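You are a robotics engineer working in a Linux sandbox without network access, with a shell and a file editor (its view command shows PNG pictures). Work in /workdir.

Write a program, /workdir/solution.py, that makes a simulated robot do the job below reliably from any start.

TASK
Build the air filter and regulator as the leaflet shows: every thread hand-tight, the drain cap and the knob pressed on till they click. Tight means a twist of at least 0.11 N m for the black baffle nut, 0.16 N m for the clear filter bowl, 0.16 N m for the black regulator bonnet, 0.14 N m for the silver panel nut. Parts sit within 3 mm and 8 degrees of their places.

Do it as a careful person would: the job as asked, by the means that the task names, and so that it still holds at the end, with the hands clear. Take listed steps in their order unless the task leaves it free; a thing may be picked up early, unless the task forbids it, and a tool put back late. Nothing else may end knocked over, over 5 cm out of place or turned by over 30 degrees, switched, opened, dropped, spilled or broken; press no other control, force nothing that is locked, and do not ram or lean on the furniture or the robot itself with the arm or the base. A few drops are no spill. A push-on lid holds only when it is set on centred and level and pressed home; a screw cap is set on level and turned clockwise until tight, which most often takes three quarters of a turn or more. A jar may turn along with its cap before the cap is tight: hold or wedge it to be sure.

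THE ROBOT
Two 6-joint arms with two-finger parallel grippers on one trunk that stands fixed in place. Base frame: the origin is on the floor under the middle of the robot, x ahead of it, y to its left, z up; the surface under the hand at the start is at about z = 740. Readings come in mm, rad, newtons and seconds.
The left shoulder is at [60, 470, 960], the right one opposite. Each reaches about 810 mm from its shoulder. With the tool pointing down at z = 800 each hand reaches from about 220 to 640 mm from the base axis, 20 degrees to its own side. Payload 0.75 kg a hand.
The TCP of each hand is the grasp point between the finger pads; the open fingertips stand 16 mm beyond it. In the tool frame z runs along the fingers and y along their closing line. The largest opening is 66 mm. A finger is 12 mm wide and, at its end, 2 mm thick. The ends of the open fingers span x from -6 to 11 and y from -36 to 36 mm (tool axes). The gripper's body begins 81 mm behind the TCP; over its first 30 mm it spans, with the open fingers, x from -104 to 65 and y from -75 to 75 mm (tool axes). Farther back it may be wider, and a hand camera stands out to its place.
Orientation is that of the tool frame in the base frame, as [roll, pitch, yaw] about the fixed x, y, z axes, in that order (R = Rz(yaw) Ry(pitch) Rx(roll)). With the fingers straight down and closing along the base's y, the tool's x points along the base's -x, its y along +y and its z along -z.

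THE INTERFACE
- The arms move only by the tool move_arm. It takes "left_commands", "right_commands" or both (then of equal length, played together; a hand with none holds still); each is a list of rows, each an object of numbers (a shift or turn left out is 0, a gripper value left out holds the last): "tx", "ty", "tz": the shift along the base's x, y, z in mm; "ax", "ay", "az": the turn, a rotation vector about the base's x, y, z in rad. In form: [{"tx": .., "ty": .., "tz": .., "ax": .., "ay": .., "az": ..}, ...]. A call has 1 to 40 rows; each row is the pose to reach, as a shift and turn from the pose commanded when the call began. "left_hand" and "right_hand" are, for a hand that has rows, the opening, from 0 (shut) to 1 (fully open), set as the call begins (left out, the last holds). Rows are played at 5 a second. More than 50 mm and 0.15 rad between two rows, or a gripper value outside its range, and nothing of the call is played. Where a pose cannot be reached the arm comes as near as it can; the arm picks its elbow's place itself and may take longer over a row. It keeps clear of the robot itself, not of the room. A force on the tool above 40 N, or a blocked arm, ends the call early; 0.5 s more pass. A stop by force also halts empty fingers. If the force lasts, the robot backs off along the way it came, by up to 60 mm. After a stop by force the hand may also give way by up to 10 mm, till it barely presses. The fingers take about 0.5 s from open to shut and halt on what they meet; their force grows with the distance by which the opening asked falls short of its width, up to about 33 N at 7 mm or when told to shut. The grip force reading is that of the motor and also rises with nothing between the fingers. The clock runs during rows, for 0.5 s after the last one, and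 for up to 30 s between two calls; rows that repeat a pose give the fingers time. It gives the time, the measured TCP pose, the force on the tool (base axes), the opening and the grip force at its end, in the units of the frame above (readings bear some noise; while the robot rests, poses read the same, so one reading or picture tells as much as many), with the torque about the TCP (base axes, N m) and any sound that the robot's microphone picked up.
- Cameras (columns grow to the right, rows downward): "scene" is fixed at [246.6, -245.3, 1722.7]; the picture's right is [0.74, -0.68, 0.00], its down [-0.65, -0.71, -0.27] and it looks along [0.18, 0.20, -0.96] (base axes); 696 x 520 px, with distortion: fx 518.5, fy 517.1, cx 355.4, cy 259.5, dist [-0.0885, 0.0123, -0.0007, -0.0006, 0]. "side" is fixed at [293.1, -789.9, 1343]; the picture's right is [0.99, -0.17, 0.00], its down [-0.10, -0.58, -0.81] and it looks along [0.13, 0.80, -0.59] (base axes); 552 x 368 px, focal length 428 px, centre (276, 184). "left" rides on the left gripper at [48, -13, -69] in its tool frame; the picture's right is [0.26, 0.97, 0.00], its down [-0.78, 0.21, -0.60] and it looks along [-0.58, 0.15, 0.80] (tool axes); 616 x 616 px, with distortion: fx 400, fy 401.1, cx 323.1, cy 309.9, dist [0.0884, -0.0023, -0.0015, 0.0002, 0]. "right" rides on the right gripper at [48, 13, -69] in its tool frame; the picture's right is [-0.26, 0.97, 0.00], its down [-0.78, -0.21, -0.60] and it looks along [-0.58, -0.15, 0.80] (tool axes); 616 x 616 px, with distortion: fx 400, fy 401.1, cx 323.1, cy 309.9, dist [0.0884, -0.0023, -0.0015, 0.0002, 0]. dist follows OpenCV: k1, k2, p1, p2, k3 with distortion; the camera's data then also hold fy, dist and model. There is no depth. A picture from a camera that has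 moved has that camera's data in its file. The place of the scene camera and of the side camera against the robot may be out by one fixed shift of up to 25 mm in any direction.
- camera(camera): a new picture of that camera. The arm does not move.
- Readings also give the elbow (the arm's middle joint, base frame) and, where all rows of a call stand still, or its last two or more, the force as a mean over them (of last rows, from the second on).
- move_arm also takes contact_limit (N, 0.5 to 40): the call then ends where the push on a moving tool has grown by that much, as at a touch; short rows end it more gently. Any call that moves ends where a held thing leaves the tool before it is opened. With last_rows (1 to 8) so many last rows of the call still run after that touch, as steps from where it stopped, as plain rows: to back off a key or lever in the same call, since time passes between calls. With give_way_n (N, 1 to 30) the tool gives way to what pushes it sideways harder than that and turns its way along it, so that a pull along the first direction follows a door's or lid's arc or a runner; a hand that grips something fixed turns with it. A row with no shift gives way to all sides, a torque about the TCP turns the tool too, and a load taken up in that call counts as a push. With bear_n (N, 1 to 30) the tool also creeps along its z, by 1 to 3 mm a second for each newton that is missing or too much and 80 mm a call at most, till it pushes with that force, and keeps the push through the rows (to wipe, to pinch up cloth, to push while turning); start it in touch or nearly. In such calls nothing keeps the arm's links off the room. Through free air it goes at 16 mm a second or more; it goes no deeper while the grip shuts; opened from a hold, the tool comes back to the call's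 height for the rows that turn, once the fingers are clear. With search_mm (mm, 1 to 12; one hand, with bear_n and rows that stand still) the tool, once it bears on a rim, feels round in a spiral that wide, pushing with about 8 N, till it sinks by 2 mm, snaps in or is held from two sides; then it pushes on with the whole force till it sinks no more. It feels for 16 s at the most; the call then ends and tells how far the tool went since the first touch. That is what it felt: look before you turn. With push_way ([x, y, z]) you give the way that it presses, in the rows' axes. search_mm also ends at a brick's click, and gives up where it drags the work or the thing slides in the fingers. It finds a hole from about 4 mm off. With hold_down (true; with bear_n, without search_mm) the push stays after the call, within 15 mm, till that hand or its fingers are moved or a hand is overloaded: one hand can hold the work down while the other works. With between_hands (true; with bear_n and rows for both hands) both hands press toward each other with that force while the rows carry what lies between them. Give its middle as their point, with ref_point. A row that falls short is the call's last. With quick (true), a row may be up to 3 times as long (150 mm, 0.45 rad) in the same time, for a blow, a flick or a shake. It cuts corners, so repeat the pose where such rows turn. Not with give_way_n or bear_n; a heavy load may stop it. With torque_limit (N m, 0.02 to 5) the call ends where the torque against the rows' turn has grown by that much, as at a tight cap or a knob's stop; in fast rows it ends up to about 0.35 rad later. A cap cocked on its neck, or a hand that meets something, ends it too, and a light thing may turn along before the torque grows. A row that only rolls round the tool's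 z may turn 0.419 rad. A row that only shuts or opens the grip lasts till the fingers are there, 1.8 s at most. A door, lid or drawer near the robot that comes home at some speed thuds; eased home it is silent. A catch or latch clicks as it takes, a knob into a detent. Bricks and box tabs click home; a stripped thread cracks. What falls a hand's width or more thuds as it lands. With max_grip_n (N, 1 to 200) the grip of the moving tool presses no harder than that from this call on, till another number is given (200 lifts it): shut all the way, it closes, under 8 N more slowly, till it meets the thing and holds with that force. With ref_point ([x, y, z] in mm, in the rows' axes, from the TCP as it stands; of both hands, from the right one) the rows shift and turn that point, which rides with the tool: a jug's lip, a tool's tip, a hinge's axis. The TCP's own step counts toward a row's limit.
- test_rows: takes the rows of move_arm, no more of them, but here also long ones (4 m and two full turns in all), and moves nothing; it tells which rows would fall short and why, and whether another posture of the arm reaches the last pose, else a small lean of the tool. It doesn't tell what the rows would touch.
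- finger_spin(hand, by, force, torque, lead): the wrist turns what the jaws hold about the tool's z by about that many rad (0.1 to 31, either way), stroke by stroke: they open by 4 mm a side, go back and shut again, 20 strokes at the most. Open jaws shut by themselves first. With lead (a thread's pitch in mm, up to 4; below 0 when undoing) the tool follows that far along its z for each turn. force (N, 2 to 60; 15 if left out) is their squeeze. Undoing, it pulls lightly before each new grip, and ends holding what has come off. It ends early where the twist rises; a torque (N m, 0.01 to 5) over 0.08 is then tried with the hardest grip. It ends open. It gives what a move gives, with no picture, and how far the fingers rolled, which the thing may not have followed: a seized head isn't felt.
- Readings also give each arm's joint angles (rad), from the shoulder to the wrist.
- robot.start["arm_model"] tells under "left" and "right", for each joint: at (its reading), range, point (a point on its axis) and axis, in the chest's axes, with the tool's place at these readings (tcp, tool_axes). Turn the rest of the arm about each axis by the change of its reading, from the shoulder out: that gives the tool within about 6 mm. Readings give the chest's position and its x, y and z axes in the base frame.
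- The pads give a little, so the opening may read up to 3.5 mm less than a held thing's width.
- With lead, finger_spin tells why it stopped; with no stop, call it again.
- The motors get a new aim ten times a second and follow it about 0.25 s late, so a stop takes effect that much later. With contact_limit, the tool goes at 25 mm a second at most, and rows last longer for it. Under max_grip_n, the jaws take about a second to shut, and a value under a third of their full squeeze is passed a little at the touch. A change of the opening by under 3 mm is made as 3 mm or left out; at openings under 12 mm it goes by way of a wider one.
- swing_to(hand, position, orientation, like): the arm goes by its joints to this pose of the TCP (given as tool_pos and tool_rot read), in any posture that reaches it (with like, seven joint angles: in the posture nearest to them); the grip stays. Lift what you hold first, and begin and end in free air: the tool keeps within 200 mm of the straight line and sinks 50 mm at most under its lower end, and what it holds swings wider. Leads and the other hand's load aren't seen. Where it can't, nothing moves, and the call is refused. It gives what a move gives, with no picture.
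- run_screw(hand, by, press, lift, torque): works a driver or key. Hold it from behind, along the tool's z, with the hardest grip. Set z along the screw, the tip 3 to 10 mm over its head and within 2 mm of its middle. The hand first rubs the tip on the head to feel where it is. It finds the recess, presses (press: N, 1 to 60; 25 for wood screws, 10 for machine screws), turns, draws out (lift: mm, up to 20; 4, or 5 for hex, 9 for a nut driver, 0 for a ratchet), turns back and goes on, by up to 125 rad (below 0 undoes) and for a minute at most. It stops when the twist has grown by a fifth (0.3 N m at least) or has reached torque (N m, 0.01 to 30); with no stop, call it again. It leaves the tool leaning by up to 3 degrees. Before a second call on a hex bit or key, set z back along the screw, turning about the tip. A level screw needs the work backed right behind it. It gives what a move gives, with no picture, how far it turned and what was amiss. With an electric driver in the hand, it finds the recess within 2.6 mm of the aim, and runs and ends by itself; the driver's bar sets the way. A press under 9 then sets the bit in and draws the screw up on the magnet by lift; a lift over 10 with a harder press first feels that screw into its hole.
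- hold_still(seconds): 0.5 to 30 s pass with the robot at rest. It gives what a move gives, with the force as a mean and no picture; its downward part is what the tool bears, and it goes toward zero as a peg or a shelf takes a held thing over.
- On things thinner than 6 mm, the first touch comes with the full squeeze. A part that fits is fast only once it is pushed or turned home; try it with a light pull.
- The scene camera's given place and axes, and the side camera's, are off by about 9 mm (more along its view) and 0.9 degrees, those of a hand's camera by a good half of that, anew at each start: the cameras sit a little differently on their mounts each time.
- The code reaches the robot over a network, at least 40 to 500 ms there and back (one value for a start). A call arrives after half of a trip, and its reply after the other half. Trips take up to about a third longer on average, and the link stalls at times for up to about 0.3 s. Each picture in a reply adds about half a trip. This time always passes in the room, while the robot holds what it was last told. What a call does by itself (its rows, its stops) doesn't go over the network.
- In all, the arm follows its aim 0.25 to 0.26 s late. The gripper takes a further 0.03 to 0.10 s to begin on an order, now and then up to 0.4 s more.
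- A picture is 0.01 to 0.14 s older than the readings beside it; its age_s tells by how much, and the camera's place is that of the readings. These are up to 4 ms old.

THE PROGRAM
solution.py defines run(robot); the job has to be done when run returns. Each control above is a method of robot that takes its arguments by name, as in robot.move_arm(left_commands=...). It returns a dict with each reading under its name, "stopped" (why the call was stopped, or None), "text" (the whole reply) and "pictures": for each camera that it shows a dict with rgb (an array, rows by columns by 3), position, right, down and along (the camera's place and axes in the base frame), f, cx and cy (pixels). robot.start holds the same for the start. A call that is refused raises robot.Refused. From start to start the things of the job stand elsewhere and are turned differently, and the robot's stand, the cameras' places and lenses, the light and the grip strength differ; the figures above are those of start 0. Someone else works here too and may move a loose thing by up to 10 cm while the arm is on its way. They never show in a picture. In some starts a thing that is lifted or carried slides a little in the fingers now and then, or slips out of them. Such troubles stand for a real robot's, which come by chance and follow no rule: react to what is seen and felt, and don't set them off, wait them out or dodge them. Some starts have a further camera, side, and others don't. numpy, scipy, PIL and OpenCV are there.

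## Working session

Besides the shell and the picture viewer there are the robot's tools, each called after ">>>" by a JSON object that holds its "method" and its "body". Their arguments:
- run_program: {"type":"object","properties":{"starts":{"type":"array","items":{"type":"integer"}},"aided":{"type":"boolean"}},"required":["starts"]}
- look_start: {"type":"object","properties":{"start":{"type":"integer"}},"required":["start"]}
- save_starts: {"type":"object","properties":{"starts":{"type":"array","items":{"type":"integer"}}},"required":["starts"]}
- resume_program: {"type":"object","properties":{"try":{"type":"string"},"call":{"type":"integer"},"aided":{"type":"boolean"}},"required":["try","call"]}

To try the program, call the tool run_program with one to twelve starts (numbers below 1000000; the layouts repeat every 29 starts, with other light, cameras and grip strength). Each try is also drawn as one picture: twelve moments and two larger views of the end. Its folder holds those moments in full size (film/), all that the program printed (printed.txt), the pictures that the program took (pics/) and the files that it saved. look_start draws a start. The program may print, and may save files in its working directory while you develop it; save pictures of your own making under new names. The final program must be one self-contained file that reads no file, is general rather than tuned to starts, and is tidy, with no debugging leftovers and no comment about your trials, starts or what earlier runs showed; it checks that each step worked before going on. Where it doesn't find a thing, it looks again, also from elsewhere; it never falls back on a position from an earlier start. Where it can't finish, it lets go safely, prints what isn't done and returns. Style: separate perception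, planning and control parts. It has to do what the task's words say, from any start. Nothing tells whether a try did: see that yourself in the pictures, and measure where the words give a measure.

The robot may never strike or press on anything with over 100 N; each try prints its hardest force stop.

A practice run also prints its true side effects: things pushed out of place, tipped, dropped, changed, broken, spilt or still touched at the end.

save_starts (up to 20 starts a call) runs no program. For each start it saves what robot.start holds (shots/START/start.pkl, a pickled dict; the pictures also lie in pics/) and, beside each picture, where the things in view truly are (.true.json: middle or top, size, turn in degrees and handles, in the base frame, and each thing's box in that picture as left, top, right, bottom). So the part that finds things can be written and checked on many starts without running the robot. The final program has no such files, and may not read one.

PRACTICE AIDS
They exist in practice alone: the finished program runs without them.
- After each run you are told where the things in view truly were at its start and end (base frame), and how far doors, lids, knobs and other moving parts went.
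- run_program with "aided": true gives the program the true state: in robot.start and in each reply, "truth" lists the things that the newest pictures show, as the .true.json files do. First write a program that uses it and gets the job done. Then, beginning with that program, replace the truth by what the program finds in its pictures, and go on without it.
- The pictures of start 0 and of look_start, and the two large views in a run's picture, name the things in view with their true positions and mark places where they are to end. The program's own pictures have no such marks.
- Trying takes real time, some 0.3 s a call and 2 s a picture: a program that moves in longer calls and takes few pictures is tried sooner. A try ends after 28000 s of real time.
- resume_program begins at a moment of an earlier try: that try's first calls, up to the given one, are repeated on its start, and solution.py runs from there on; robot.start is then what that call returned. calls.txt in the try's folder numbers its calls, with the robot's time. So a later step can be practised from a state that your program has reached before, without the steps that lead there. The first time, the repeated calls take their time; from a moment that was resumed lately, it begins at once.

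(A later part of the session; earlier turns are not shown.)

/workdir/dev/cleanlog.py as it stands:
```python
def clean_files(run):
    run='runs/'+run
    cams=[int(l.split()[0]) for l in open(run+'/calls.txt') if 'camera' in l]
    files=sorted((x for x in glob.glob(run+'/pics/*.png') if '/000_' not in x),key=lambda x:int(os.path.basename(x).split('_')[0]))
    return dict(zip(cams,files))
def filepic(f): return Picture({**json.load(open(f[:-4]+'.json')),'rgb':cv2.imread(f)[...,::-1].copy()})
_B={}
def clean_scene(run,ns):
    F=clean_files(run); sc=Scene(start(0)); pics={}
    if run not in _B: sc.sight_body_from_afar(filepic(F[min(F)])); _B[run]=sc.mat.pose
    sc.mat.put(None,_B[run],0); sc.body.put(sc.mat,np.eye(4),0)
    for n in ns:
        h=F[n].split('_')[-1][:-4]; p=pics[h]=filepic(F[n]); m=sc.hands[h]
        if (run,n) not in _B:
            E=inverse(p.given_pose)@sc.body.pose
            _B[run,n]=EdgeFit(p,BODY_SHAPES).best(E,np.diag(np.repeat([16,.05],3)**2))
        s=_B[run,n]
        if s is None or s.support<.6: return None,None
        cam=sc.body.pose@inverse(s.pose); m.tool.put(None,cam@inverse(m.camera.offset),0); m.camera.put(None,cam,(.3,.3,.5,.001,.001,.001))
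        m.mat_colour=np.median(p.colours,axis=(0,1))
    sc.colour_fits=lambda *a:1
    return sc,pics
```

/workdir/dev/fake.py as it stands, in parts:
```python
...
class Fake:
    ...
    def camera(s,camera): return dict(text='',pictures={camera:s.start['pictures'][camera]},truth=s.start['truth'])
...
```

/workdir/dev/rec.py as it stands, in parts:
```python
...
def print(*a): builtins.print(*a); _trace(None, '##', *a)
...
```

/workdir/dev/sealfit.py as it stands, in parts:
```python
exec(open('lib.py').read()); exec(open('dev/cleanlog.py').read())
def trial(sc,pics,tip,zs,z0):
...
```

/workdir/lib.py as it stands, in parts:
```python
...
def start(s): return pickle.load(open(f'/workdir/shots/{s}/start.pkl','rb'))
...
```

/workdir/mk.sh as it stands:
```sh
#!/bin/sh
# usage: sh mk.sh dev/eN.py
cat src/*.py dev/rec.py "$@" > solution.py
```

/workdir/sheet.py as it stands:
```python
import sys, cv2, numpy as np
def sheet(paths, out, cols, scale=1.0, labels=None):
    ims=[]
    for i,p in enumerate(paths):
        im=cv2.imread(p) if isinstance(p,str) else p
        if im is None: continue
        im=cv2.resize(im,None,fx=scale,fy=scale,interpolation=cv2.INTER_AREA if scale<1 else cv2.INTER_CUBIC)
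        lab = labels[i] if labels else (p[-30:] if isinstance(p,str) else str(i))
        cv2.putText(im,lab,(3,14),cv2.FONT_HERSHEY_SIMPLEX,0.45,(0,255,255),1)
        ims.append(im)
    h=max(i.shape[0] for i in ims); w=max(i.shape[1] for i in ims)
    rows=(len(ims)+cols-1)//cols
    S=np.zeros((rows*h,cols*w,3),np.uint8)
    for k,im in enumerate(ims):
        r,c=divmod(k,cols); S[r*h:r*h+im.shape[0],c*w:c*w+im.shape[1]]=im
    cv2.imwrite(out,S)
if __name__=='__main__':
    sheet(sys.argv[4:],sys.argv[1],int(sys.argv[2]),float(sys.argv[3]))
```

View /workdir/v/s119.png

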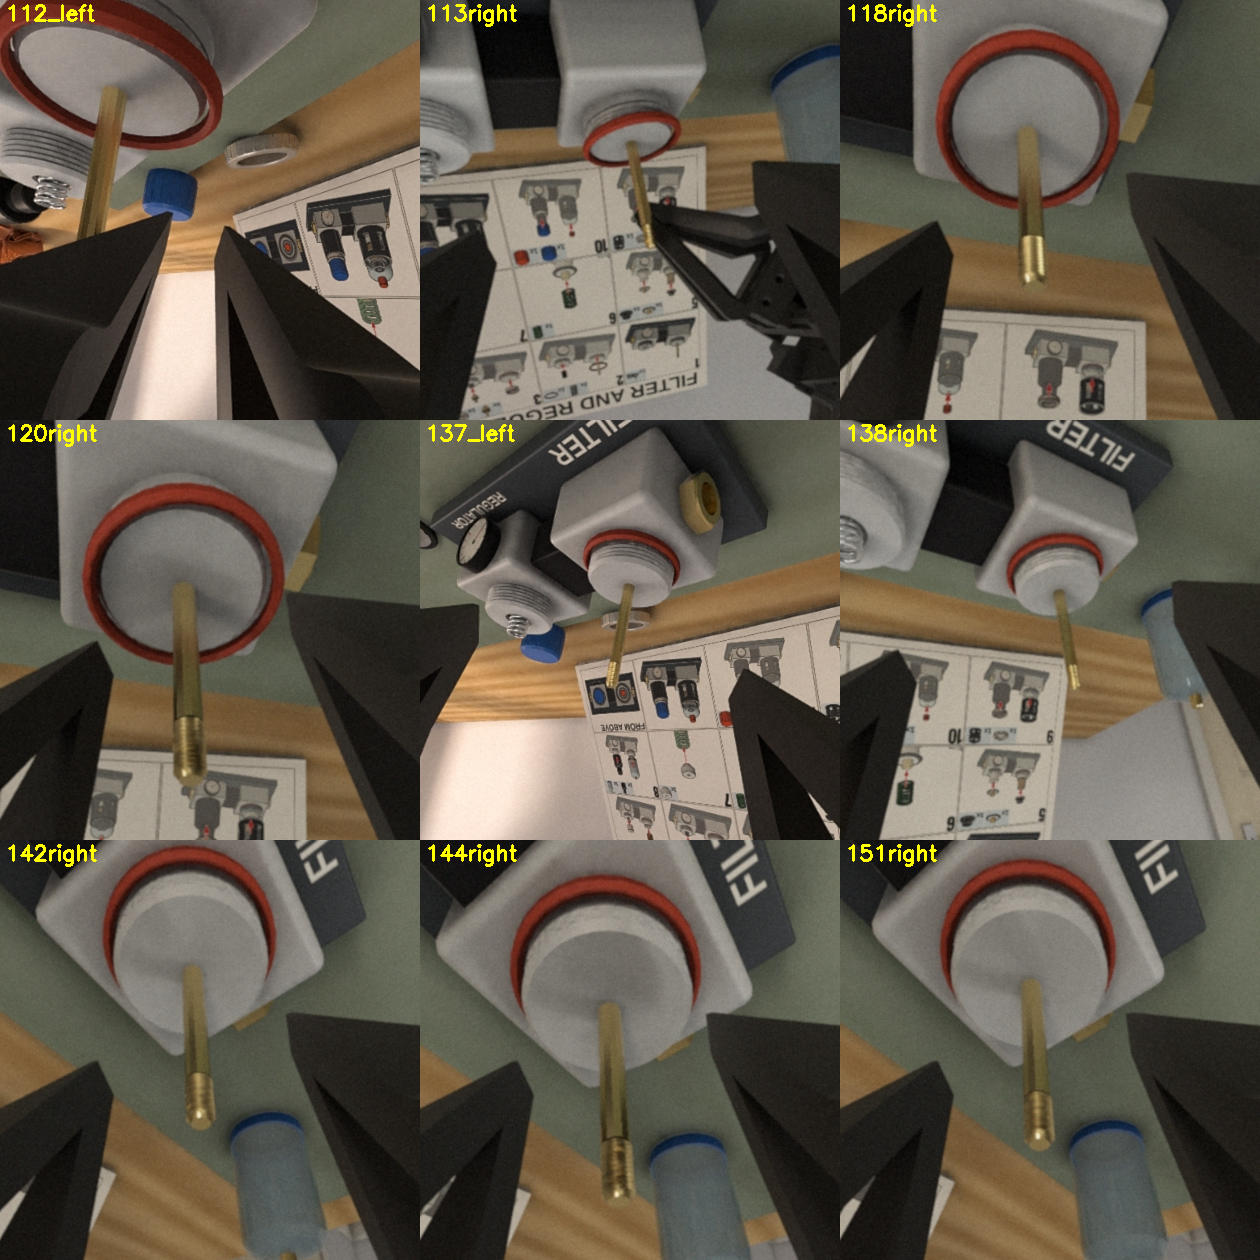

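>>> {"method": "run_program", "body": {"starts": [122,123,124,125,126,127,128,129,130]}}

```text
start 122: the program ran to its end; ended at 2533 s after 1371 calls; force stops 0; side effects: none; picture: runs/053_start122/film.png
truly, at the start (base frame, mm): red bowl seal middle [395.0, 170.0, 761.0], turned -90.0 degrees; white swirl vane middle [395.0, 250.0, 758.0], turned -90.0 degrees; bronze filter element middle [395.0, 325.0, 768.0], turned -90.0 degrees; black bowl guard middle [515.0, 325.0, 782.0], turned -90.0 degrees; small valve spring middle [446.0, -103.0, 763.0], turned 146.0 degrees; brass poppet middle [316.0, -128.0, 748.0], turned -99.0 degrees; white valve seat middle [395.0, -250.0, 763.0], turned -90.0 degrees; black diaphragm middle [346.0, 48.0, 759.0], turned 83.0 degrees; green main spring middle [349.0, -243.0, 768.0], turned 116.0 degrees; steel spring button middle [498.0, -256.0, 759.0], turned 150.0 degrees; black baffle nut middle [601.0, 330.0, 759.0], turned -146.0 degrees; clear filter bowl middle [590.0, 240.0, 800.0], turned -90.0 degrees; orange drain cap middle [480.0, 245.0, 759.0], turned -90.0 degrees; black regulator bonnet middle [612.0, -260.0, 778.0], turned 34.0 degrees; silver panel nut middle [684.0, -108.0, 745.0], turned -66.0 degrees; blue adjusting knob middle [572.0, -170.0, 767.0], turned -12.0 degrees
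truly, at the end (base frame, mm): red bowl seal middle [541.0, 84.0, 804.0], turned -122.0 degrees; white swirl vane middle [541.0, 84.0, 822.0], turned -59.0 degrees; bronze filter element middle [541.0, 84.0, 844.0], turned -72.0 degrees; black bowl guard middle [541.0, 84.0, 832.0], turned -99.0 degrees; white valve seat middle [542.0, -14.0, 827.0], turned -171.0 degrees; black diaphragm middle [542.0, -12.0, 846.0], turned 82.0 degrees; green main spring middle [542.0, -11.0, 859.0], turned -176.0 degrees; steel spring button middle [542.0, -12.0, 876.0], turned -160.0 degrees; clear filter bowl middle [541.0, 84.0, 855.0], turned -110.0 degrees; orange drain cap middle [541.0, 84.0, 901.0], turned -127.0 degrees; black regulator bonnet middle [542.0, -12.0, 847.0], turned 117.0 degrees; silver panel nut middle [542.0, -12.0, 856.0], turned -54.0 degrees; blue adjusting knob middle [542.0, -12.0, 880.0], turned 18.0 degrees
All parts are home.

start 123: the program ran to its end; ended at 1999 s after 1097 calls; force stops 0; side effects: none; picture: runs/053_start123/film.png
truly, at the start (base frame, mm): red bowl seal middle [345.0, 120.0, 761.0], turned -90.0 degrees; white swirl vane middle [345.0, 200.0, 758.0], turned -90.0 degrees; bronze filter element middle [345.0, 275.0, 768.0], turned -90.0 degrees; black bowl guard middle [465.0, 275.0, 782.0], turned -90.0 degrees; small valve spring middle [394.0, -213.0, 763.0], turned -26.0 degrees; brass poppet middle [315.0, -137.0, 767.0], turned 52.0 degrees; white valve seat middle [345.0, -300.0, 763.0], turned -90.0 degrees; black diaphragm middle [281.0, -18.0, 754.0], turned 33.0 degrees; green main spring middle [281.0, -301.0, 756.0], turned -32.0 degrees; steel spring button middle [495.0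, -306.0, 759.0], turned 127.0 degrees; black baffle nut middle [297.0, 198.0, 759.0], turned 102.0 degrees; clear filter bowl middle [540.0, 190.0, 800.0], turned -90.0 degrees; orange drain cap middle [430.0, 195.0, 759.0], turned -90.0 degrees; black regulator bonnet middle [587.0, -328.0, 778.0], turned -3.0 degrees; silver panel nut middle [624.0, -76.0, 745.0], turned 53.0 degrees; blue adjusting knob middle [477.0, -197.0, 767.0], turned -64.0 degrees
truly, at the end (base frame, mm): red bowl seal middle [491.0, 32.0, 804.0], turned -112.0 degrees; white swirl vane middle [491.0, 33.0, 822.0], turned -125.0 degrees; bronze filter element middle [491.0, 33.0, 844.0], turned -70.0 degrees; black bowl guard middle [491.0, 33.0, 832.0], turned -101.0 degrees; small valve spring middle [490.0, -63.0, 815.0], turned -29.0 degrees; brass poppet middle [490.0, -63.0, 832.0], turned 61.0 degrees; white valve seat middle [490.0, -63.0, 827.0], turned -40.0 degrees; black diaphragm middle [490.0, -63.0, 846.0], turned -104.0 degrees; green main spring middle [490.0, -64.0, 859.0], turned 29.0 degrees; black baffle nut middle [491.0, 33.0, 867.0], turned 123.0 degrees; clear filter bowl middle [491.0, 33.0, 855.0], turned -110.0 degrees; orange drain cap middle [491.0, 33.0, 901.0], turned -77.0 degrees; black regulator bonnet middle [491.0, -63.0, 847.0], turned -149.0 degrees; silver panel nut middle [491.0, -63.0, 856.0], turned 63.0 degrees; blue adjusting knob middle [491.0, -63.0, 880.0], turned -55.0 degrees
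All parts are home.

start 124: the program ran to its end; ended at 2168 s after 1131 calls; force stops 0; side effects: none; picture: runs/053_start124/film.png
truly, at the start (base frame, mm): red bowl seal middle [345.0, 20.0, 761.0], turned -90.0 degrees; white swirl vane middle [345.0, 100.0, 758.0], turned -90.0 degrees; bronze filter element middle [345.0, 175.0, 768.0], turned -90.0 degrees; black bowl guard middle [465.0, 175.0, 782.0], turned -90.0 degrees; small valve spring middle [352.0, -190.0, 763.0], turned 47.0 degrees; brass poppet middle [272.0, -314.0, 748.0], turned 96.0 degrees; white valve seat middle [345.0, -400.0, 763.0], turned -90.0 degrees; black diaphragm middle [414.0, 14.0, 759.0], turned 0.0 degrees; green main spring middle [433.0, -399.0, 768.0], turned -27.0 degrees; steel spring button middle [300.0, -391.0, 759.0], turned -142.0 degrees; black baffle nut middle [317.0, -48.0, 759.0], turned 29.0 degrees; clear filter bowl middle [540.0, 90.0, 800.0], turned -90.0 degrees; orange drain cap middle [430.0, 95.0, 759.0], turned -90.0 degrees; black regulator bonnet middle [540.0, -444.0, 778.0], turned 178.0 degrees; silver panel nut middle [459.0, -312.0, 757.0], turned -76.0 degrees; blue adjusting knob middle [634.0, -212.0, 755.0], turned 112.0 degrees
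truly, at the end (base frame, mm): red bowl seal middle [490.0, -66.0, 804.0], turned -22.0 degrees; white swirl vane middle [491.0, -66.0, 822.0], turned -109.0 degrees; bronze filter element middle [491.0, -66.0, 844.0], turned -170.0 degrees; black bowl guard middle [491.0, -67.0, 832.0], turned -136.0 degrees; small valve spring middle [491.0, -163.0, 815.0], turned 40.0 degrees; brass poppet middle [491.0, -162.0, 832.0], turned 165.0 degrees; white valve seat middle [491.0, -162.0, 827.0], turned -61.0 degrees; black diaphragm middle [491.0, -162.0, 846.0], turned -21.0 degrees; green main spring middle [490.0, -161.0, 859.0], turned -6.0 degrees; steel spring button middle [491.0, -162.0, 876.0], turned -113.0 degrees; black baffle nut middle [490.0, -66.0, 867.0], turned -34.0 degrees; clear filter bowl middle [490.0, -66.0, 855.0], turned -129.0 degrees; orange drain cap middle [490.0, -66.0, 901.0], turned -110.0 degrees; black regulator bonnet middle [490.0, -162.0, 847.0], turned -160.0 degrees; silver panel nut middle [490.0, -162.0, 856.0], turned -88.0 degrees; blue adjusting knob middle [490.0, -162.0, 880.0], turned 132.0 degrees
All parts are home.

start 125: the program ran to its end; ended at 2527 s after 1263 calls; force stops 0; side effects: none; picture: runs/053_start125/film.png
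truly, at the start (base frame, mm): red bowl seal middle [345.0, 120.0, 761.0], turned -90.0 degrees; white swirl vane middle [345.0, 200.0, 758.0], turned -90.0 degrees; bronze filter element middle [345.0, 275.0, 768.0], turned -90.0 degrees; black bowl guard middle [465.0, 275.0, 782.0], turned -90.0 degrees; small valve spring middle [305.0, -94.0, 763.0], turned -170.0 degrees; brass poppet middle [297.0, -213.0, 767.0], turned -90.0 degrees; white valve seat middle [345.0, -300.0, 763.0], turned -90.0 degrees; black diaphragm middle [410.0, -308.0, 759.0], turned -150.0 degrees; green main spring middle [570.0, 14.0, 768.0], turned 16.0 degrees; steel spring button middle [637.0, -324.0, 747.0], turned 115.0 degrees; black baffle nut middle [590.0, 66.0, 759.0], turned -169.0 degrees; clear filter bowl middle [540.0, 190.0, 800.0], turned -90.0 degrees; orange drain cap middle [430.0, 195.0, 759.0], turned -90.0 degrees; black regulator bonnet middle [491.0, -308.0, 778.0], turned -103.0 degrees; silver panel nut middle [562.0, -227.0, 757.0], turned 120.0 degrees; blue adjusting knob middle [480.0, -217.0, 767.0], turned -96.0 degrees
truly, at the end (base frame, mm): red bowl seal middle [491.0, 33.0, 804.0], turned -162.0 degrees; white swirl vane middle [491.0, 33.0, 822.0], turned -60.0 degrees; bronze filter element middle [491.0, 33.0, 844.0], turned -60.0 degrees; black bowl guard middle [490.0, 33.0, 832.0], turned -87.0 degrees; small valve spring middle [490.0, -62.0, 815.0], turned 168.0 degrees; brass poppet middle [491.0, -63.0, 832.0], turned -90.0 degrees; white valve seat middle [490.0, -63.0, 827.0], turned -39.0 degrees; black diaphragm middle [490.0, -63.0, 846.0], turned -109.0 degrees; green main spring middle [489.0, -63.0, 859.0], turned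 -106.0 degrees; steel spring button middle [490.0, -62.0, 876.0], turned -83.0 degrees; black baffle nut middle [491.0, 33.0, 867.0], turned -173.0 degrees; clear filter bowl middle [491.0, 33.0, 855.0], turned -109.0 degrees; orange drain cap middle [491.0, 33.0, 901.0], turned -120.0 degrees; black regulator bonnet middle [490.0, -63.0, 847.0], turned -171.0 degrees; silver panel nut middle [490.0, -63.0, 856.0], turned 66.0 degrees; blue adjusting knob middle [490.0, -63.0, 880.0], turned -86.0 degrees
Setback, green main spring: it is not where it was
Setback, silver panel nut: stopped in row 2 (right hand): the held thing left the tool; the commanded pose is now the measured one
Setback, silver panel nut: stopped in row 1 (right hand): the held thing left the tool; the commanded pose is now the measured one
All parts are home.

start 126: the program ran to its end; ended at 2123 s after 1204 calls; force stops 0; side effects: none; picture: runs/053_start126/film.png
truly, at the start (base frame, mm): red bowl seal middle [395.0, 20.0, 761.0], turned -90.0 degrees; white swirl vane middle [395.0, 100.0, 758.0], turned -90.0 degrees; bronze filter element middle [395.0, 175.0, 768.0], turned -90.0 degrees; black bowl guard middle [515.0, 175.0, 782.0], turned -90.0 degrees; small valve spring middle [461.0, -265.0, 763.0], turned 102.0 degrees; brass poppet middle [370.0, -227.0, 767.0], turned -160.0 degrees; white valve seat middle [395.0, -400.0, 763.0], turned -90.0 degrees; black diaphragm middle [629.0, -86.0, 759.0], turned -73.0 degrees; green main spring middle [480.0, -325.0, 768.0], turned -90.0 degrees; steel spring button middle [379.0, -135.0, 759.0], turned -106.0 degrees; black baffle nut middle [331.0, 60.0, 754.0], turned 120.0 degrees; clear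 filter bowl middle [590.0, 90.0, 800.0], turned -90.0 degrees; orange drain cap middle [480.0, 95.0, 759.0], turned -90.0 degrees; black regulator bonnet middle [549.0, -399.0, 778.0], turned 7.0 degrees; silver panel nut middle [729.0, -381.0, 745.0], turned 118.0 degrees; blue adjusting knob middle [594.0, -291.0, 767.0], turned -139.0 degrees
truly, at the end (base frame, mm): red bowl seal middle [538.0, -67.0, 804.0], turned -94.0 degrees; white swirl vane middle [538.0, -66.0, 822.0], turned -107.0 degrees; bronze filter element middle [538.0, -67.0, 844.0], turned -121.0 degrees; black bowl guard middle [538.0, -67.0, 832.0], turned 170.0 degrees; small valve spring middle [539.0, -162.0, 815.0], turned 108.0 degrees; white valve seat middle [540.0, -162.0, 827.0], turned -72.0 degrees; black diaphragm middle [540.0, -162.0, 846.0], turned 126.0 degrees; green main spring middle [540.0, -161.0, 859.0], turned -59.0 degrees; black baffle nut middle [538.0, -67.0, 867.0], turned -7.0 degrees; clear filter bowl middle [538.0, -67.0, 855.0], turned -130.0 degrees; orange drain cap middle [538.0, -67.0, 901.0], turned -99.0 degrees; black regulator bonnet middle [540.0, -163.0, 847.0], turned 89.0 degrees; silver panel nut middle [540.0, -163.0, 856.0], turned 76.0 degrees; blue adjusting knob middle [540.0, -163.0, 880.0], turned -128.0 degrees; filter parts board middle [495.0, -115.0, 751.0], turned -90.0 degrees; filter regulator body middle [539.0, -115.0, 811.0], turned -89.0 degrees
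All parts are home.

start 127: the program ran to its end; ended at 2582 s after 1219 calls; force stops 0; side effects: none; picture: runs/053_start127/film.png
truly, at the start (base frame, mm): red bowl seal middle [345.0, 120.0, 761.0], turned -90.0 degrees; white swirl vane middle [345.0, 200.0, 758.0], turned -90.0 degrees; bronze filter element middle [345.0, 275.0, 768.0], turned -90.0 degrees; black bowl guard middle [465.0, 275.0, 782.0], turned -90.0 degrees; small valve spring middle [277.0, -105.0, 751.0], turned -146.0 degrees; brass poppet middle [373.0, -144.0, 767.0], turned 18.0 degrees; white valve seat middle [345.0, -300.0, 763.0], turned -90.0 degrees; black diaphragm middle [493.0, 129.0, 759.0], turned -89.0 degrees; green main spring middle [434.0, -190.0, 768.0], turned -10.0 degrees; steel spring button middle [417.0, -321.0, 759.0], turned 29.0 degrees; black baffle nut middle [586.0, 287.0, 759.0], turned -101.0 degrees; clear filter bowl middle [540.0, 190.0, 800.0], turned -90.0 degrees; orange drain cap middle [430.0, 195.0, 759.0], turned -90.0 degrees; black regulator bonnet middle [564.0, -359.0, 767.0], turned -94.0 degrees; silver panel nut middle [591.0, -27.0, 757.0], turned -37.0 degrees; blue adjusting knob middle [535.0, -271.0, 767.0], turned 105.0 degrees
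truly, at the end (base frame, mm): red bowl seal middle [491.0, 35.0, 804.0], turned -162.0 degrees; white swirl vane middle [490.0, 35.0, 822.0], turned -140.0 degrees; bronze filter element middle [490.0, 35.0, 844.0], turned -154.0 degrees; black bowl guard middle [490.0, 34.0, 832.0], turned -132.0 degrees; white valve seat middle [490.0, -61.0, 827.0], turned -36.0 degrees; black diaphragm middle [490.0, -61.0, 846.0], turned -125.0 degrees; green main spring middle [490.0, -62.0, 859.0], turned -11.0 degrees; steel spring button middle [491.0, -61.0, 876.0], turned 65.0 degrees; black baffle nut middle [491.0, 35.0, 867.0], turned -131.0 degrees; clear filter bowl middle [491.0, 35.0, 855.0], turned -109.0 degrees; orange drain cap middle [491.0, 35.0, 901.0], turned -121.0 degrees; black regulator bonnet middle [491.0, -61.0, 847.0], turned -155.0 degrees; silver panel nut middle [491.0, -61.0, 856.0], turned 114.0 degrees; blue adjusting knob middle [491.0, -61.0, 880.0], turned 125.0 degrees
Setback, silver panel nut: the fingers did not get hold of it
Setback, silver panel nut: stopped in row 6 (right hand): the held thing left the tool; the commanded pose is now the measured one
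All parts are home.

start 128: the program ran to its end; ended at 2207 s after 1146 calls; force stops 0; side effects: none; picture: runs/053_start128/film.png
truly, at the start (base frame, mm): red bowl seal middle [345.0, 120.0, 761.0], turned -90.0 degrees; white swirl vane middle [345.0, 200.0, 758.0], turned -90.0 degrees; bronze filter element middle [345.0, 275.0, 768.0], turned -90.0 degrees; black bowl guard middle [465.0, 275.0, 782.0], turned -90.0 degrees; small valve spring middle [362.0, -213.0, 763.0], turned -78.0 degrees; brass poppet middle [369.0, -82.0, 767.0], turned -178.0 degrees; white valve seat middle [345.0, -300.0, 763.0], turned -90.0 degrees; black diaphragm middle [437.0, -197.0, 759.0], turned -39.0 degrees; green main spring middle [435.0, -307.0, 768.0], turned -59.0 degrees; steel spring button middle [296.0, -47.0, 759.0], turned 37.0 degrees; black baffle nut middle [308.0, 30.0, 759.0], turned -63.0 degrees; clear filter bowl middle [540.0, 190.0, 800.0], turned -90.0 degrees; orange drain cap middle [430.0, 195.0, 759.0], turned -90.0 degrees; black regulator bonnet middle [510.0, -336.0, 778.0], turned -84.0 degrees; silver panel nut middle [623.0, -102.0, 745.0], turned 113.0 degrees; blue adjusting knob middle [618.0, -245.0, 761.0], turned 112.0 degrees
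truly, at the end (base frame, mm): red bowl seal middle [490.0, 33.0, 804.0], turned -165.0 degrees; white swirl vane middle [490.0, 32.0, 822.0], turned -140.0 degrees; bronze filter element middle [490.0, 32.0, 844.0], turned -151.0 degrees; black bowl guard middle [490.0, 32.0, 832.0], turned -140.0 degrees; small valve spring middle [491.0, -63.0, 815.0], turned -73.0 degrees; brass poppet middle [490.0, -63.0, 832.0], turned 173.0 degrees; white valve seat middle [490.0, -62.0, 827.0], turned -110.0 degrees; black diaphragm middle [491.0, -62.0, 846.0], turned -61.0 degrees; green main spring middle [490.0, -62.0, 859.0], turned -39.0 degrees; steel spring button middle [490.0, -63.0, 876.0], turned 51.0 degrees; black baffle nut middle [491.0, 33.0, 867.0], turned -64.0 degrees; clear filter bowl middle [491.0, 33.0, 855.0], turned -110.0 degrees; orange drain cap middle [491.0, 33.0, 901.0], turned -121.0 degrees; black regulator bonnet middle [490.0, -63.0, 847.0], turned -133.0 degrees; silver panel nut middle [490.0, -63.0, 856.0], turned 134.0 degrees; blue adjusting knob middle [490.0, -63.0, 880.0], turned 143.0 degrees
Setback, steel spring button: it is not where it was
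Setback, black bowl guard: stopped in row 5 (left hand): the held thing left the tool; the commanded pose is now the measured one
All parts are home.

start 129: the program ran to its end; ended at 3939 s after 1476 calls; force stops 0; side effects: fr diaphragm on the floor; picture: runs/053_start129/film.png
truly, at the start (base frame, mm): red bowl seal middle [345.0, 120.0, 761.0], turned -90.0 degrees; white swirl vane middle [345.0, 200.0, 758.0], turned -90.0 degrees; bronze filter element middle [345.0, 275.0, 768.0], turned -90.0 degrees; black bowl guard middle [465.0, 275.0, 782.0], turned -90.0 degrees; small valve spring middle [399.0, -88.0, 763.0], turned -115.0 degrees; brass poppet middle [316.0, -182.0, 767.0], turned 136.0 degrees; white valve seat middle [345.0, -300.0, 763.0], turned -90.0 degrees; black diaphragm middle [334.0, -37.0, 759.0], turned -9.0 degrees; green main spring middle [274.0, -301.0, 751.0], turned -93.0 degrees; steel spring button middle [416.0, -270.0, 759.0], turned -54.0 degrees; black baffle nut middle [553.0, 281.0, 759.0], turned -73.0 degrees; clear filter bowl middle [540.0, 190.0, 800.0], turned -90.0 degrees; orange drain cap middle [430.0, 195.0, 759.0], turned -90.0 degrees; black regulator bonnet middle [501.0, -327.0, 778.0], turned 109.0 degrees; silver panel nut middle [591.0, -79.0, 757.0], turned 142.0 degrees; blue adjusting knob middle [623.0, -268.0, 755.0], turned -93.0 degrees
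truly, at the end (base frame, mm): red bowl seal middle [489.0, 34.0, 804.0], turned -174.0 degrees; white swirl vane middle [490.0, 33.0, 822.0], turned -60.0 degrees; bronze filter element middle [489.0, 33.0, 844.0], turned -59.0 degrees; black bowl guard middle [465.0, 275.0, 782.0], turned -90.0 degrees; small valve spring middle [490.0, -62.0, 815.0], turned -116.0 degrees; brass poppet middle [490.0, -63.0, 832.0], turned 109.0 degrees; white valve seat middle [491.0, -62.0, 827.0], turned 67.0 degrees; black diaphragm middle [-418.0, 53.0, 9.0], turned 66.0 degrees; green main spring middle [378.0, -93.0, 768.0], turned -68.0 degrees; steel spring button middle [416.0, -270.0, 759.0], turned -54.0 degrees; black baffle nut middle [490.0, 33.0, 867.0], turned -64.0 degrees; clear filter bowl middle [540.0, 190.0, 800.0], turned -90.0 degrees; orange drain cap middle [430.0, 195.0, 759.0], turned -90.0 degrees; black regulator bonnet middle [506.0, -325.0, 778.0], turned 22.0 degrees; silver panel nut middle [591.0, -79.0, 757.0], turned 142.0 degrees; blue adjusting knob middle [623.0, -268.0, 755.0], turned -93.0 degrees
Setback, green main spring: an earlier part has shifted
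Setback, green main spring: the fingers did not get hold of it
Setback, green main spring: stopped in row 4 (left hand): the held thing left the tool; the commanded pose is now the measured one
Setback, green main spring: the fingers did not get hold of it
Setback, green main spring: it is nowhere to be seen
Setback, green main spring: it is nowhere to be seen
Setback, green main spring: it is not where it was
Setback, green main spring: it is not where it was
Stopped: gave up on: green main spring
Not done: black diaphragm, green main spring, steel spring button, black regulator bonnet, clear filter bowl, silver panel nut, black bowl guard, blue adjusting knob, orange drain cap

start 130: the program ran to its end; ended at 1927 s after 1140 calls; force stops 0; side effects: none; picture: runs/053_start130/film.png
truly, at the start (base frame, mm): red bowl seal middle [345.0, 170.0, 761.0], turned -90.0 degrees; white swirl vane middle [345.0, 250.0, 758.0], turned -90.0 degrees; bronze filter element middle [345.0, 325.0, 768.0], turned -90.0 degrees; black bowl guard middle [465.0, 325.0, 782.0], turned -90.0 degrees; small valve spring middle [276.0, -187.0, 751.0], turned -86.0 degrees; brass poppet middle [390.0, -51.0, 767.0], turned 135.0 degrees; white valve seat middle [345.0, -250.0, 763.0], turned -90.0 degrees; black diaphragm middle [420.0, -273.0, 759.0], turned -165.0 degrees; green main spring middle [430.0, -175.0, 768.0], turned -90.0 degrees; steel spring button middle [479.0, -245.0, 759.0], turned 167.0 degrees; black baffle nut middle [280.0, 6.0, 754.0], turned 13.0 degrees; clear filter bowl middle [540.0, 240.0, 800.0], turned -90.0 degrees; orange drain cap middle [430.0, 245.0, 759.0], turned -90.0 degrees; black regulator bonnet middle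 [575.0, -276.0, 778.0], turned 162.0 degrees; silver panel nut middle [485.0, -116.0, 757.0], turned 12.0 degrees; blue adjusting knob middle [631.0, -178.0, 755.0], turned -34.0 degrees
truly, at the end (base frame, mm): red bowl seal middle [490.0, 83.0, 804.0], turned -103.0 degrees; white swirl vane middle [490.0, 84.0, 822.0], turned -90.0 degrees; bronze filter element middle [491.0, 83.0, 844.0], turned -111.0 degrees; black bowl guard middle [490.0, 84.0, 832.0], turned -101.0 degrees; small valve spring middle [490.0, -13.0, 815.0], turned -154.0 degrees; white valve seat middle [491.0, -13.0, 827.0], turned -28.0 degrees; black diaphragm middle [491.0, -13.0, 846.0], turned -104.0 degrees; green main spring middle [491.0, -13.0, 859.0], turned -52.0 degrees; steel spring button middle [491.0, -13.0, 876.0], turned -145.0 degrees; clear filter bowl middle [491.0, 83.0, 855.0], turned -100.0 degrees; orange drain cap middle [491.0, 83.0, 901.0], turned -101.0 degrees; black regulator bonnet middle [490.0, -13.0, 847.0], turned -138.0 degrees; silver panel nut middle [490.0, -13.0, 856.0], turned 23.0 degrees; blue adjusting knob middle [490.0, -13.0, 880.0], turned -3.0 degrees
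All parts are home.
```

```bash
cd /workdir; cp solution.py solution_052.py
awk '$2>640 && $2<1900 {printf "%s:%d:%s ", $1,$2,substr($4,1,1)}' runs/053_start129/calls.txt | sed 's/[0-9]*:[0-9]*:m /./g'; echo; cat > /tmp/v.py <<'EOF'
exec(open('lib.py').read()); exec(open('dev/cleanlog.py').read())
def contact(run,ns,out,cols=6,size=260,box=(20,440,110,530)):
    F=clean_files(run); ims=[]
    for n in ns:
        if n not in F: continue
        im=cv2.resize(cv2.imread(F[n])[box[0]:box[1],box[2]:box[3]],(size,size),interpolation=cv2.INTER_AREA)
        im=(255*(im/255.)**.7).astype(np.uint8); cv2.putText(im,str(n)+F[n].split('_')[-1][0],(5,18),0,.6,(0,255,255),2); ims.append(im)
    ims+=[ims[0]*0]*(-len(ims)%cols)
    cv2.imwrite(out,np.vstack([np.hstack(ims[i:i+cols]) for i in range(0,len(ims),cols)]))
EOF
cp /tmp/v.py dev/contact.py
```

```text
.296:642:c ...300:649:c ...304:660:c 305:661:c .307:663:c 308:664:c ....313:672:c 314:672:c ...318:678:c 319:679:c ..322:689:c ...326:699:c .328:701:c .330:704:c ...334:710:c ...338:723:c 339:723:c .341:726:c 342:726:c ..345:731:c 346:731:c ...350:738:c 351:739:c ..354:750:c ......................377:801:c ..............392:836:c ..............407:872:c .............421:906:c ..............436:942:c ..............451:977:c ...................471:1016:c .........481:1036:c ..........492:1057:c ...........504:1079:c ......511:1092:c .....517:1101:c ...521:1111:c .523:1119:c ...527:1134:c .529:1137:c .531:1140:c ...535:1146:c .537:1156:c .......545:1174:c ....550:1189:c 551:1189:c ...555:1207:c 556:1207:c ...560:1224:c 561:1225:c ...565:1240:c 566:1241:c ..569:1253:c ..572:1261:c ..575:1267:c .577:1271:c ..580:1278:c ..583:1285:c ..586:1294:c ..589:1302:c ..592:1309:c ..595:1316:c .597:1321:c ..600:1326:c .602:1329:c .604:1334:c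 ..607:1342:c ..610:1352:c .612:1361:c ..615:1375:c .617:1383:c ..620:1395:c 621:1395:c ...625:1435:c 626:1435:c ...630:1446:c 631:1447:c ...635:1464:c 636:1465:c ...640:1483:c 641:1483:c ...645:1498:c 646:1499:c ..649:1510:c ..652:1517:c .654:1522:c ...658:1537:c 659:1537:c ...663:1554:c 664:1554:c ...668:1570:c 669:1570:c ...673:1584:c 674:1585:c ..677:1596:c ..680:1603:c ..683:1610:c .685:1614:c ..688:1621:c ..691:1628:c ..694:1636:c 695:1637:c ...699:1652:c .701:1661:c ...705:1679:c .707:1682:c .709:1685:c ........718:1699:c ..721:1714:c ......728:1734:c ...732:1746:c 733:1747:c ....738:1763:c .740:1766:c .742:1768:c ...746:1775:c ..749:1789:c 750:1790:c .752:1792:c 753:1793:c ..756:1797:c 757:1798:c ...761:1804:c 762:1805:c ..765:1818:c ....770:1839:c .772:1842:c .774:1844:c ......781:1856:c ..784:1869:c .......792:1889:c .
```

View /workdir/runs/053_start129/film.png

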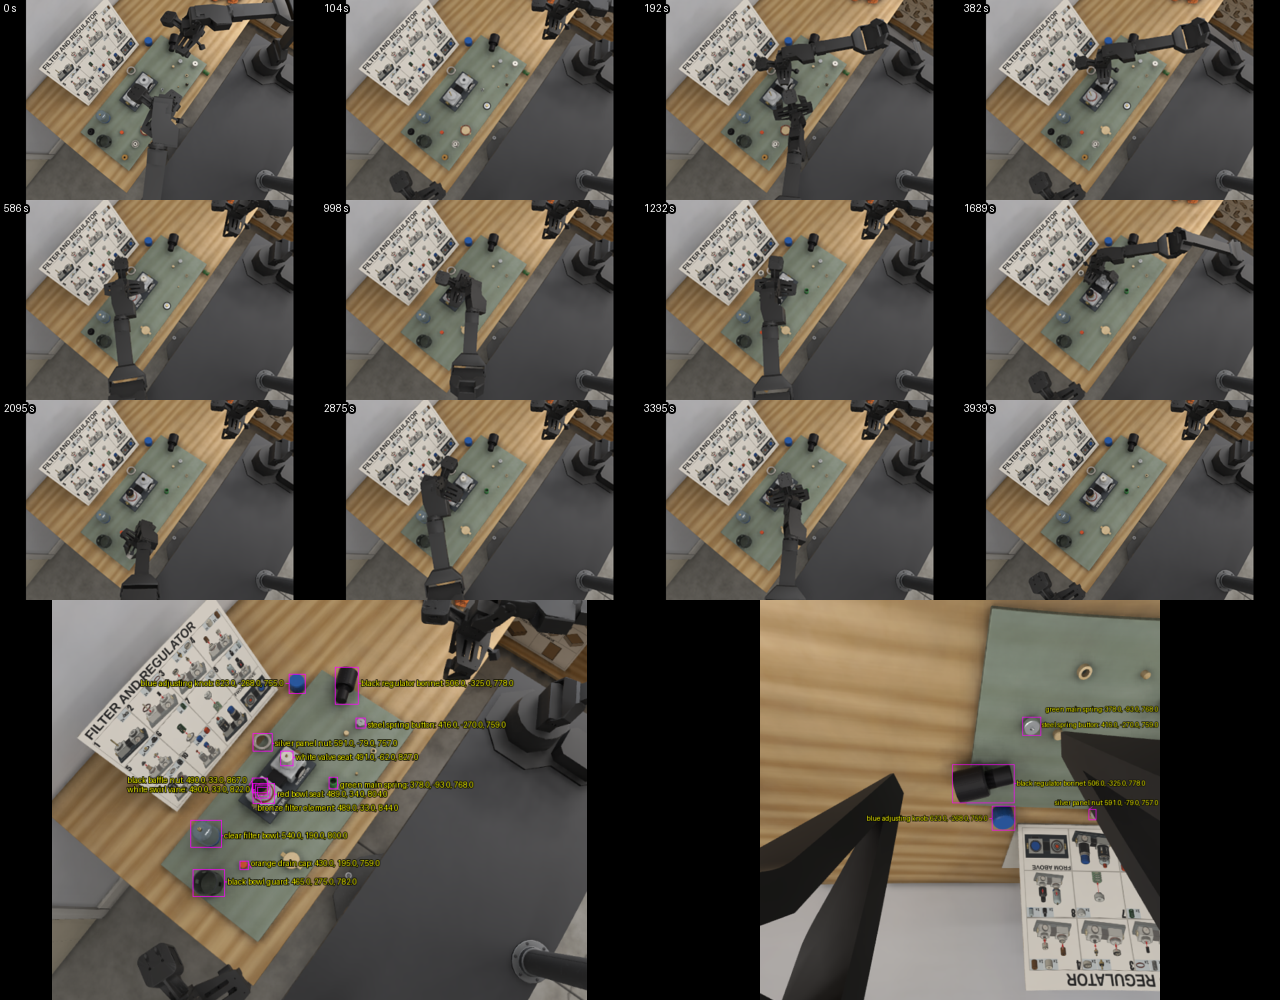

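```bash
cd /workdir && cat > /tmp/v.py <<'EOF'
exec(open('dev/contact.py').read())
contact('053_start129',[304,305,307,308,313,314,318,319,338,339,350,351,354,377,407,451,492,517,550,551,555,556,560,561,565,566,620,621,625,626],'v/s129.png')
EOF
python3 - < /tmp/v.py
```

```text
(no output)
```

View /workdir/v/s129.png

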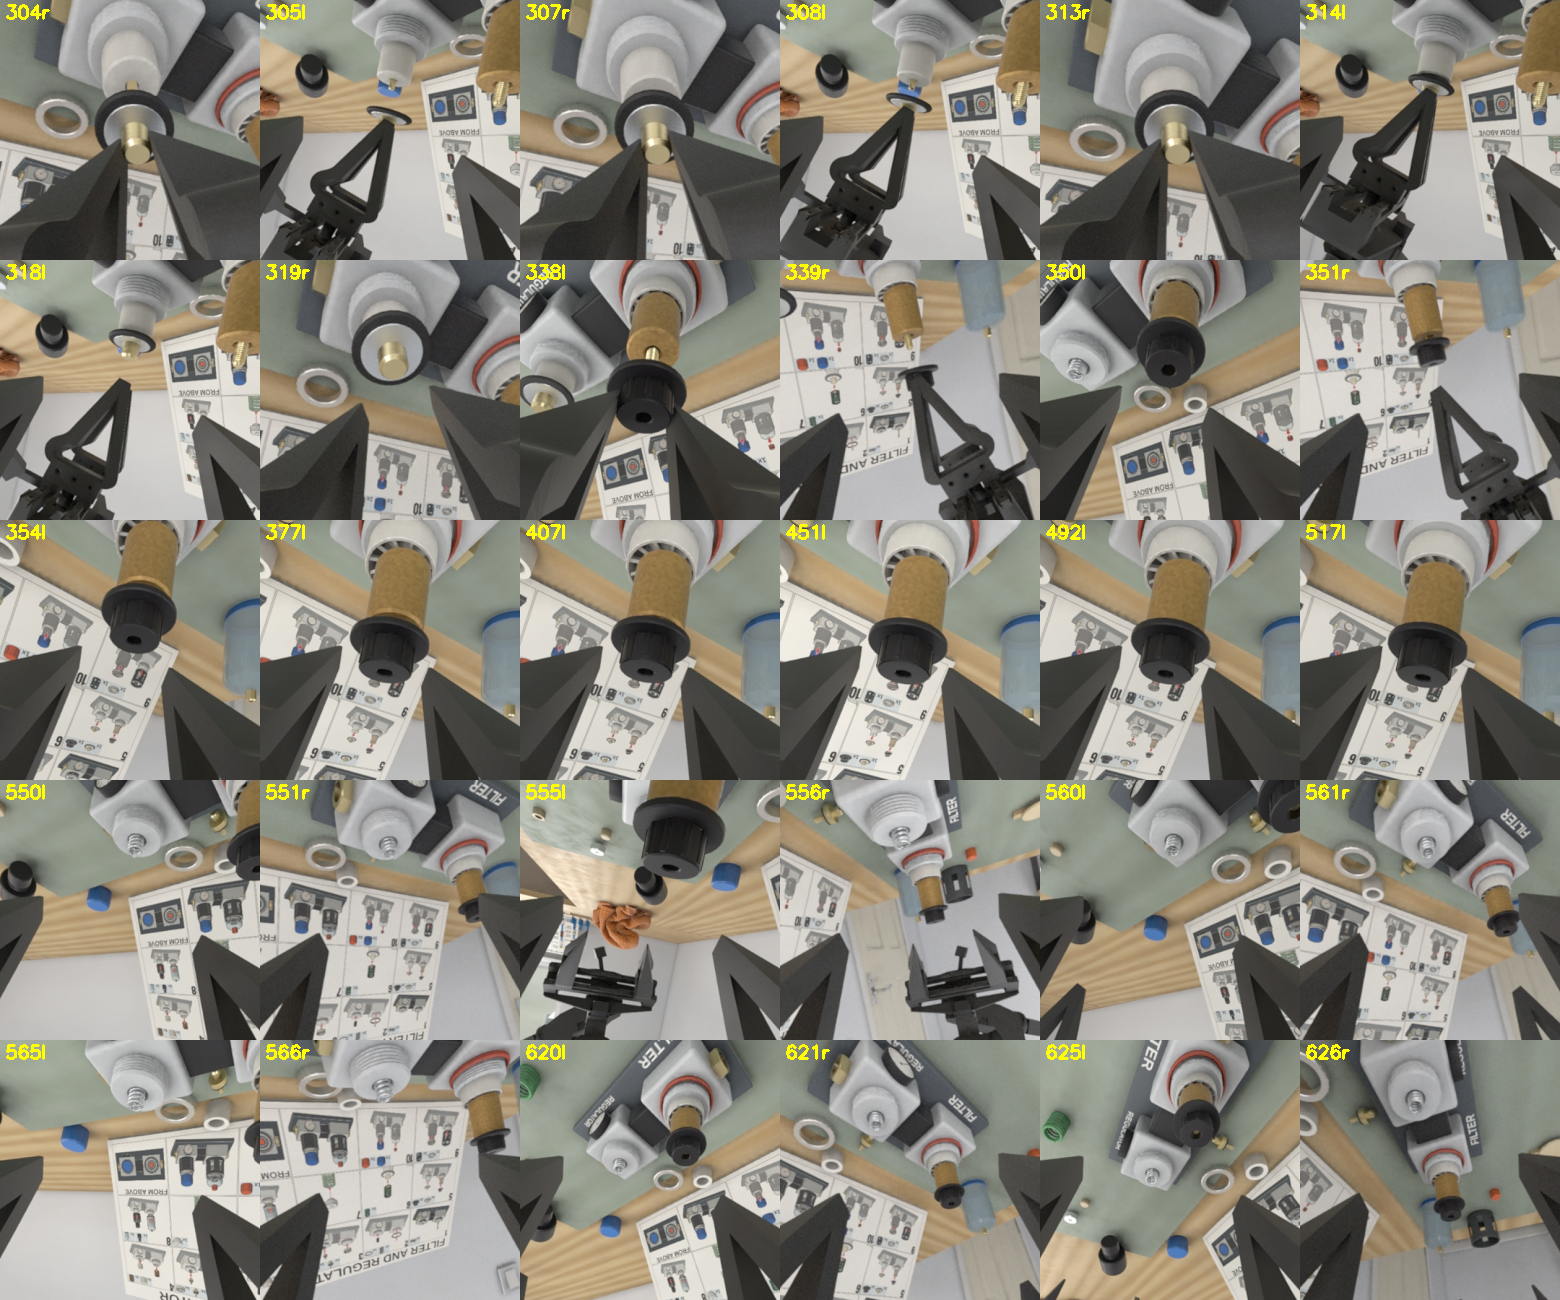

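```bash
cd /workdir && cat > /tmp/v.py <<'EOF'
exec(open('dev/contact.py').read())
contact('053_start129',[338,341,345,350,339,342,346,351],'v/s129b.png',4,400,(0,616,0,616))
EOF
python3 - < /tmp/v.py; sed -n 334,352p runs/053_start129/calls.txt | tr '\n' ';'
```

```text
334 710.8 s camera;335 715.8 s move_arm;336 717.3 s move_arm;337 722.8 s move_arm;338 723.1 s camera;339 723.6 s camera;340 726.1 s move_arm;341 726.4 s camera;342 726.9 s camera;343 729.0 s move_arm;344 730.9 s move_arm;345 731.3 s camera;346 731.8 s camera;347 734.6 s move_arm;348 736.1 s move_arm;349 738.3 s move_arm;350 738.7 s camera;351 739.2 s camera;352 745.4 s move_arm;
```

View /workdir/v/s129b.png

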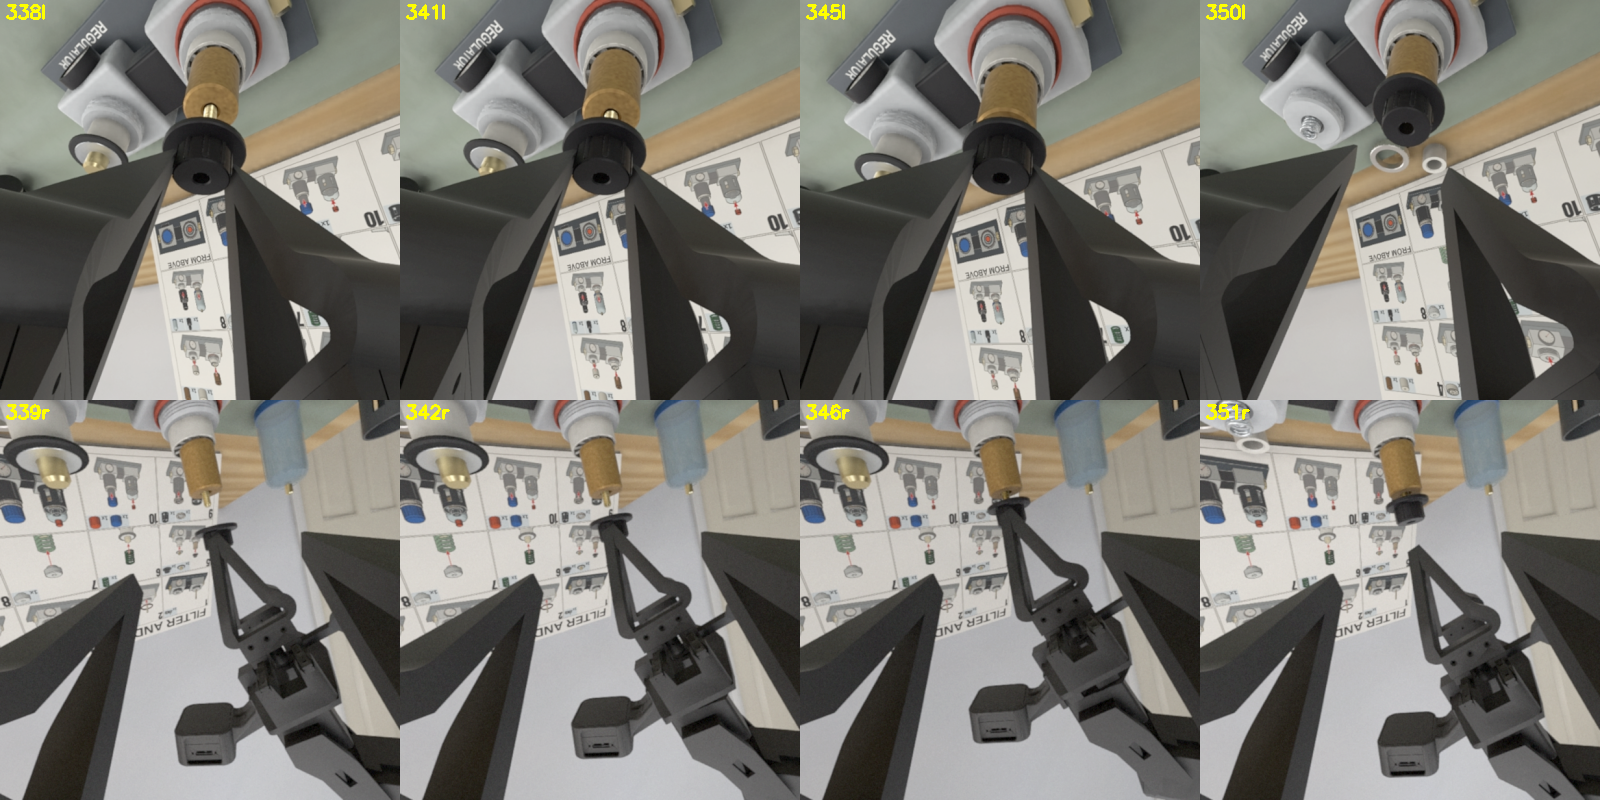

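```bash
cd /workdir && cat runs/049_start113/printed.txt; grep -l "earlier part" runs/*/printed.txt; awk '$2>560 && $2<1400 {printf "%s:%d:%s ", $1,$2,substr($4,1,1)}' runs/049_start113/calls.txt | sed 's/[0-9]*:[0-9]*:m /./g'; cat > dev/e33.py <<'EOF'
def run(robot):
    def show(r,tag):
        T={t['name']:t for t in r.get('truth',[])}
        builtins.print(tag,r.get('time_s'),r.get('left_ft_force'),r.get('left_tool_pos'),r.get('left_grip_width'),[(n.split()[-1],T[n]['centre'],T[n]['yaw'],T[n]['tilt']) for n in T if n.split()[-1] in ('poppet','seat','diaphragm','nut','body') and 'panel' not in n or 'small' in n])
    show(robot.start,'start'); builtins.print(robot.start['text'][:300])
    for k in range(4):
        show(robot.camera(camera='left'),'L'); show(robot.camera(camera='right'),'R'); show(robot.hold_still(seconds=1.0),'h')
    show(robot.camera(camera='scene'),'S')
EOF
sh mk.sh dev/e33.py
```

```text
Setback, black diaphragm: it is not where it was
Setback, black diaphragm: it does not show between the fingers
All parts are home.
runs/039_start20/printed.txt
runs/042_start85/printed.txt
runs/053_start129/printed.txt
...279:568:c .281:570:c .283:572:c ....288:579:c ...292:590:c 293:590:c .295:593:c 296:593:c ..299:597:c 300:597:c ....305:605:c 306:605:c ...310:610:c 311:611:c ..314:620:c ...318:629:c .....324:640:c .326:643:c .328:647:c ....333:663:c 334:663:c ...338:674:c .340:676:c .342:678:c ....347:685:c ..350:692:c .......358:708:c ...362:722:c 363:722:c ...367:734:c .369:736:c .371:737:c ...375:743:c ..378:753:c 379:753:c .381:756:c 382:756:c ....387:763:c 388:763:c ...392:769:c 393:769:c ....398:780:c ...402:794:c 403:795:c ...407:805:c .409:808:c .411:810:c ......418:820:c ..421:829:c 422:829:c .424:831:c 425:832:c ..428:835:c 429:835:c ...433:841:c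 434:841:c ..437:849:c ........................462:895:c .....................484:933:c ....................505:969:c ................522:1001:c ................539:1033:c ................556:1064:c .................574:1096:c ................591:1128:c ........600:1144:c ........609:1159:c .........619:1176:c ........628:1191:c .....634:1201:c ....639:1207:c ....644:1216:c ...648:1231:c 649:1231:c ...653:1242:c .655:1244:c .657:1247:c ......664:1257:c ..667:1266:c 668:1266:c .670:1269:c 671:1269:c ..674:1273:c 675:1274:c .677:1276:c 678:1276:c ...682:1282:c 683:1282:c ....688:1294:c .690:1303:c ...694:1316:c .696:1319:c .698:1321:c .....704:1330:c ..707:1340:c 708:1340:c .710:1342:c 711:1343:c ....716:1349:c 717:1350:c ...721:1355:c 722:1355:c ...726:1366:c .728:1380:c .730:1382:c .732:1385:c ....737:1393:c 
```

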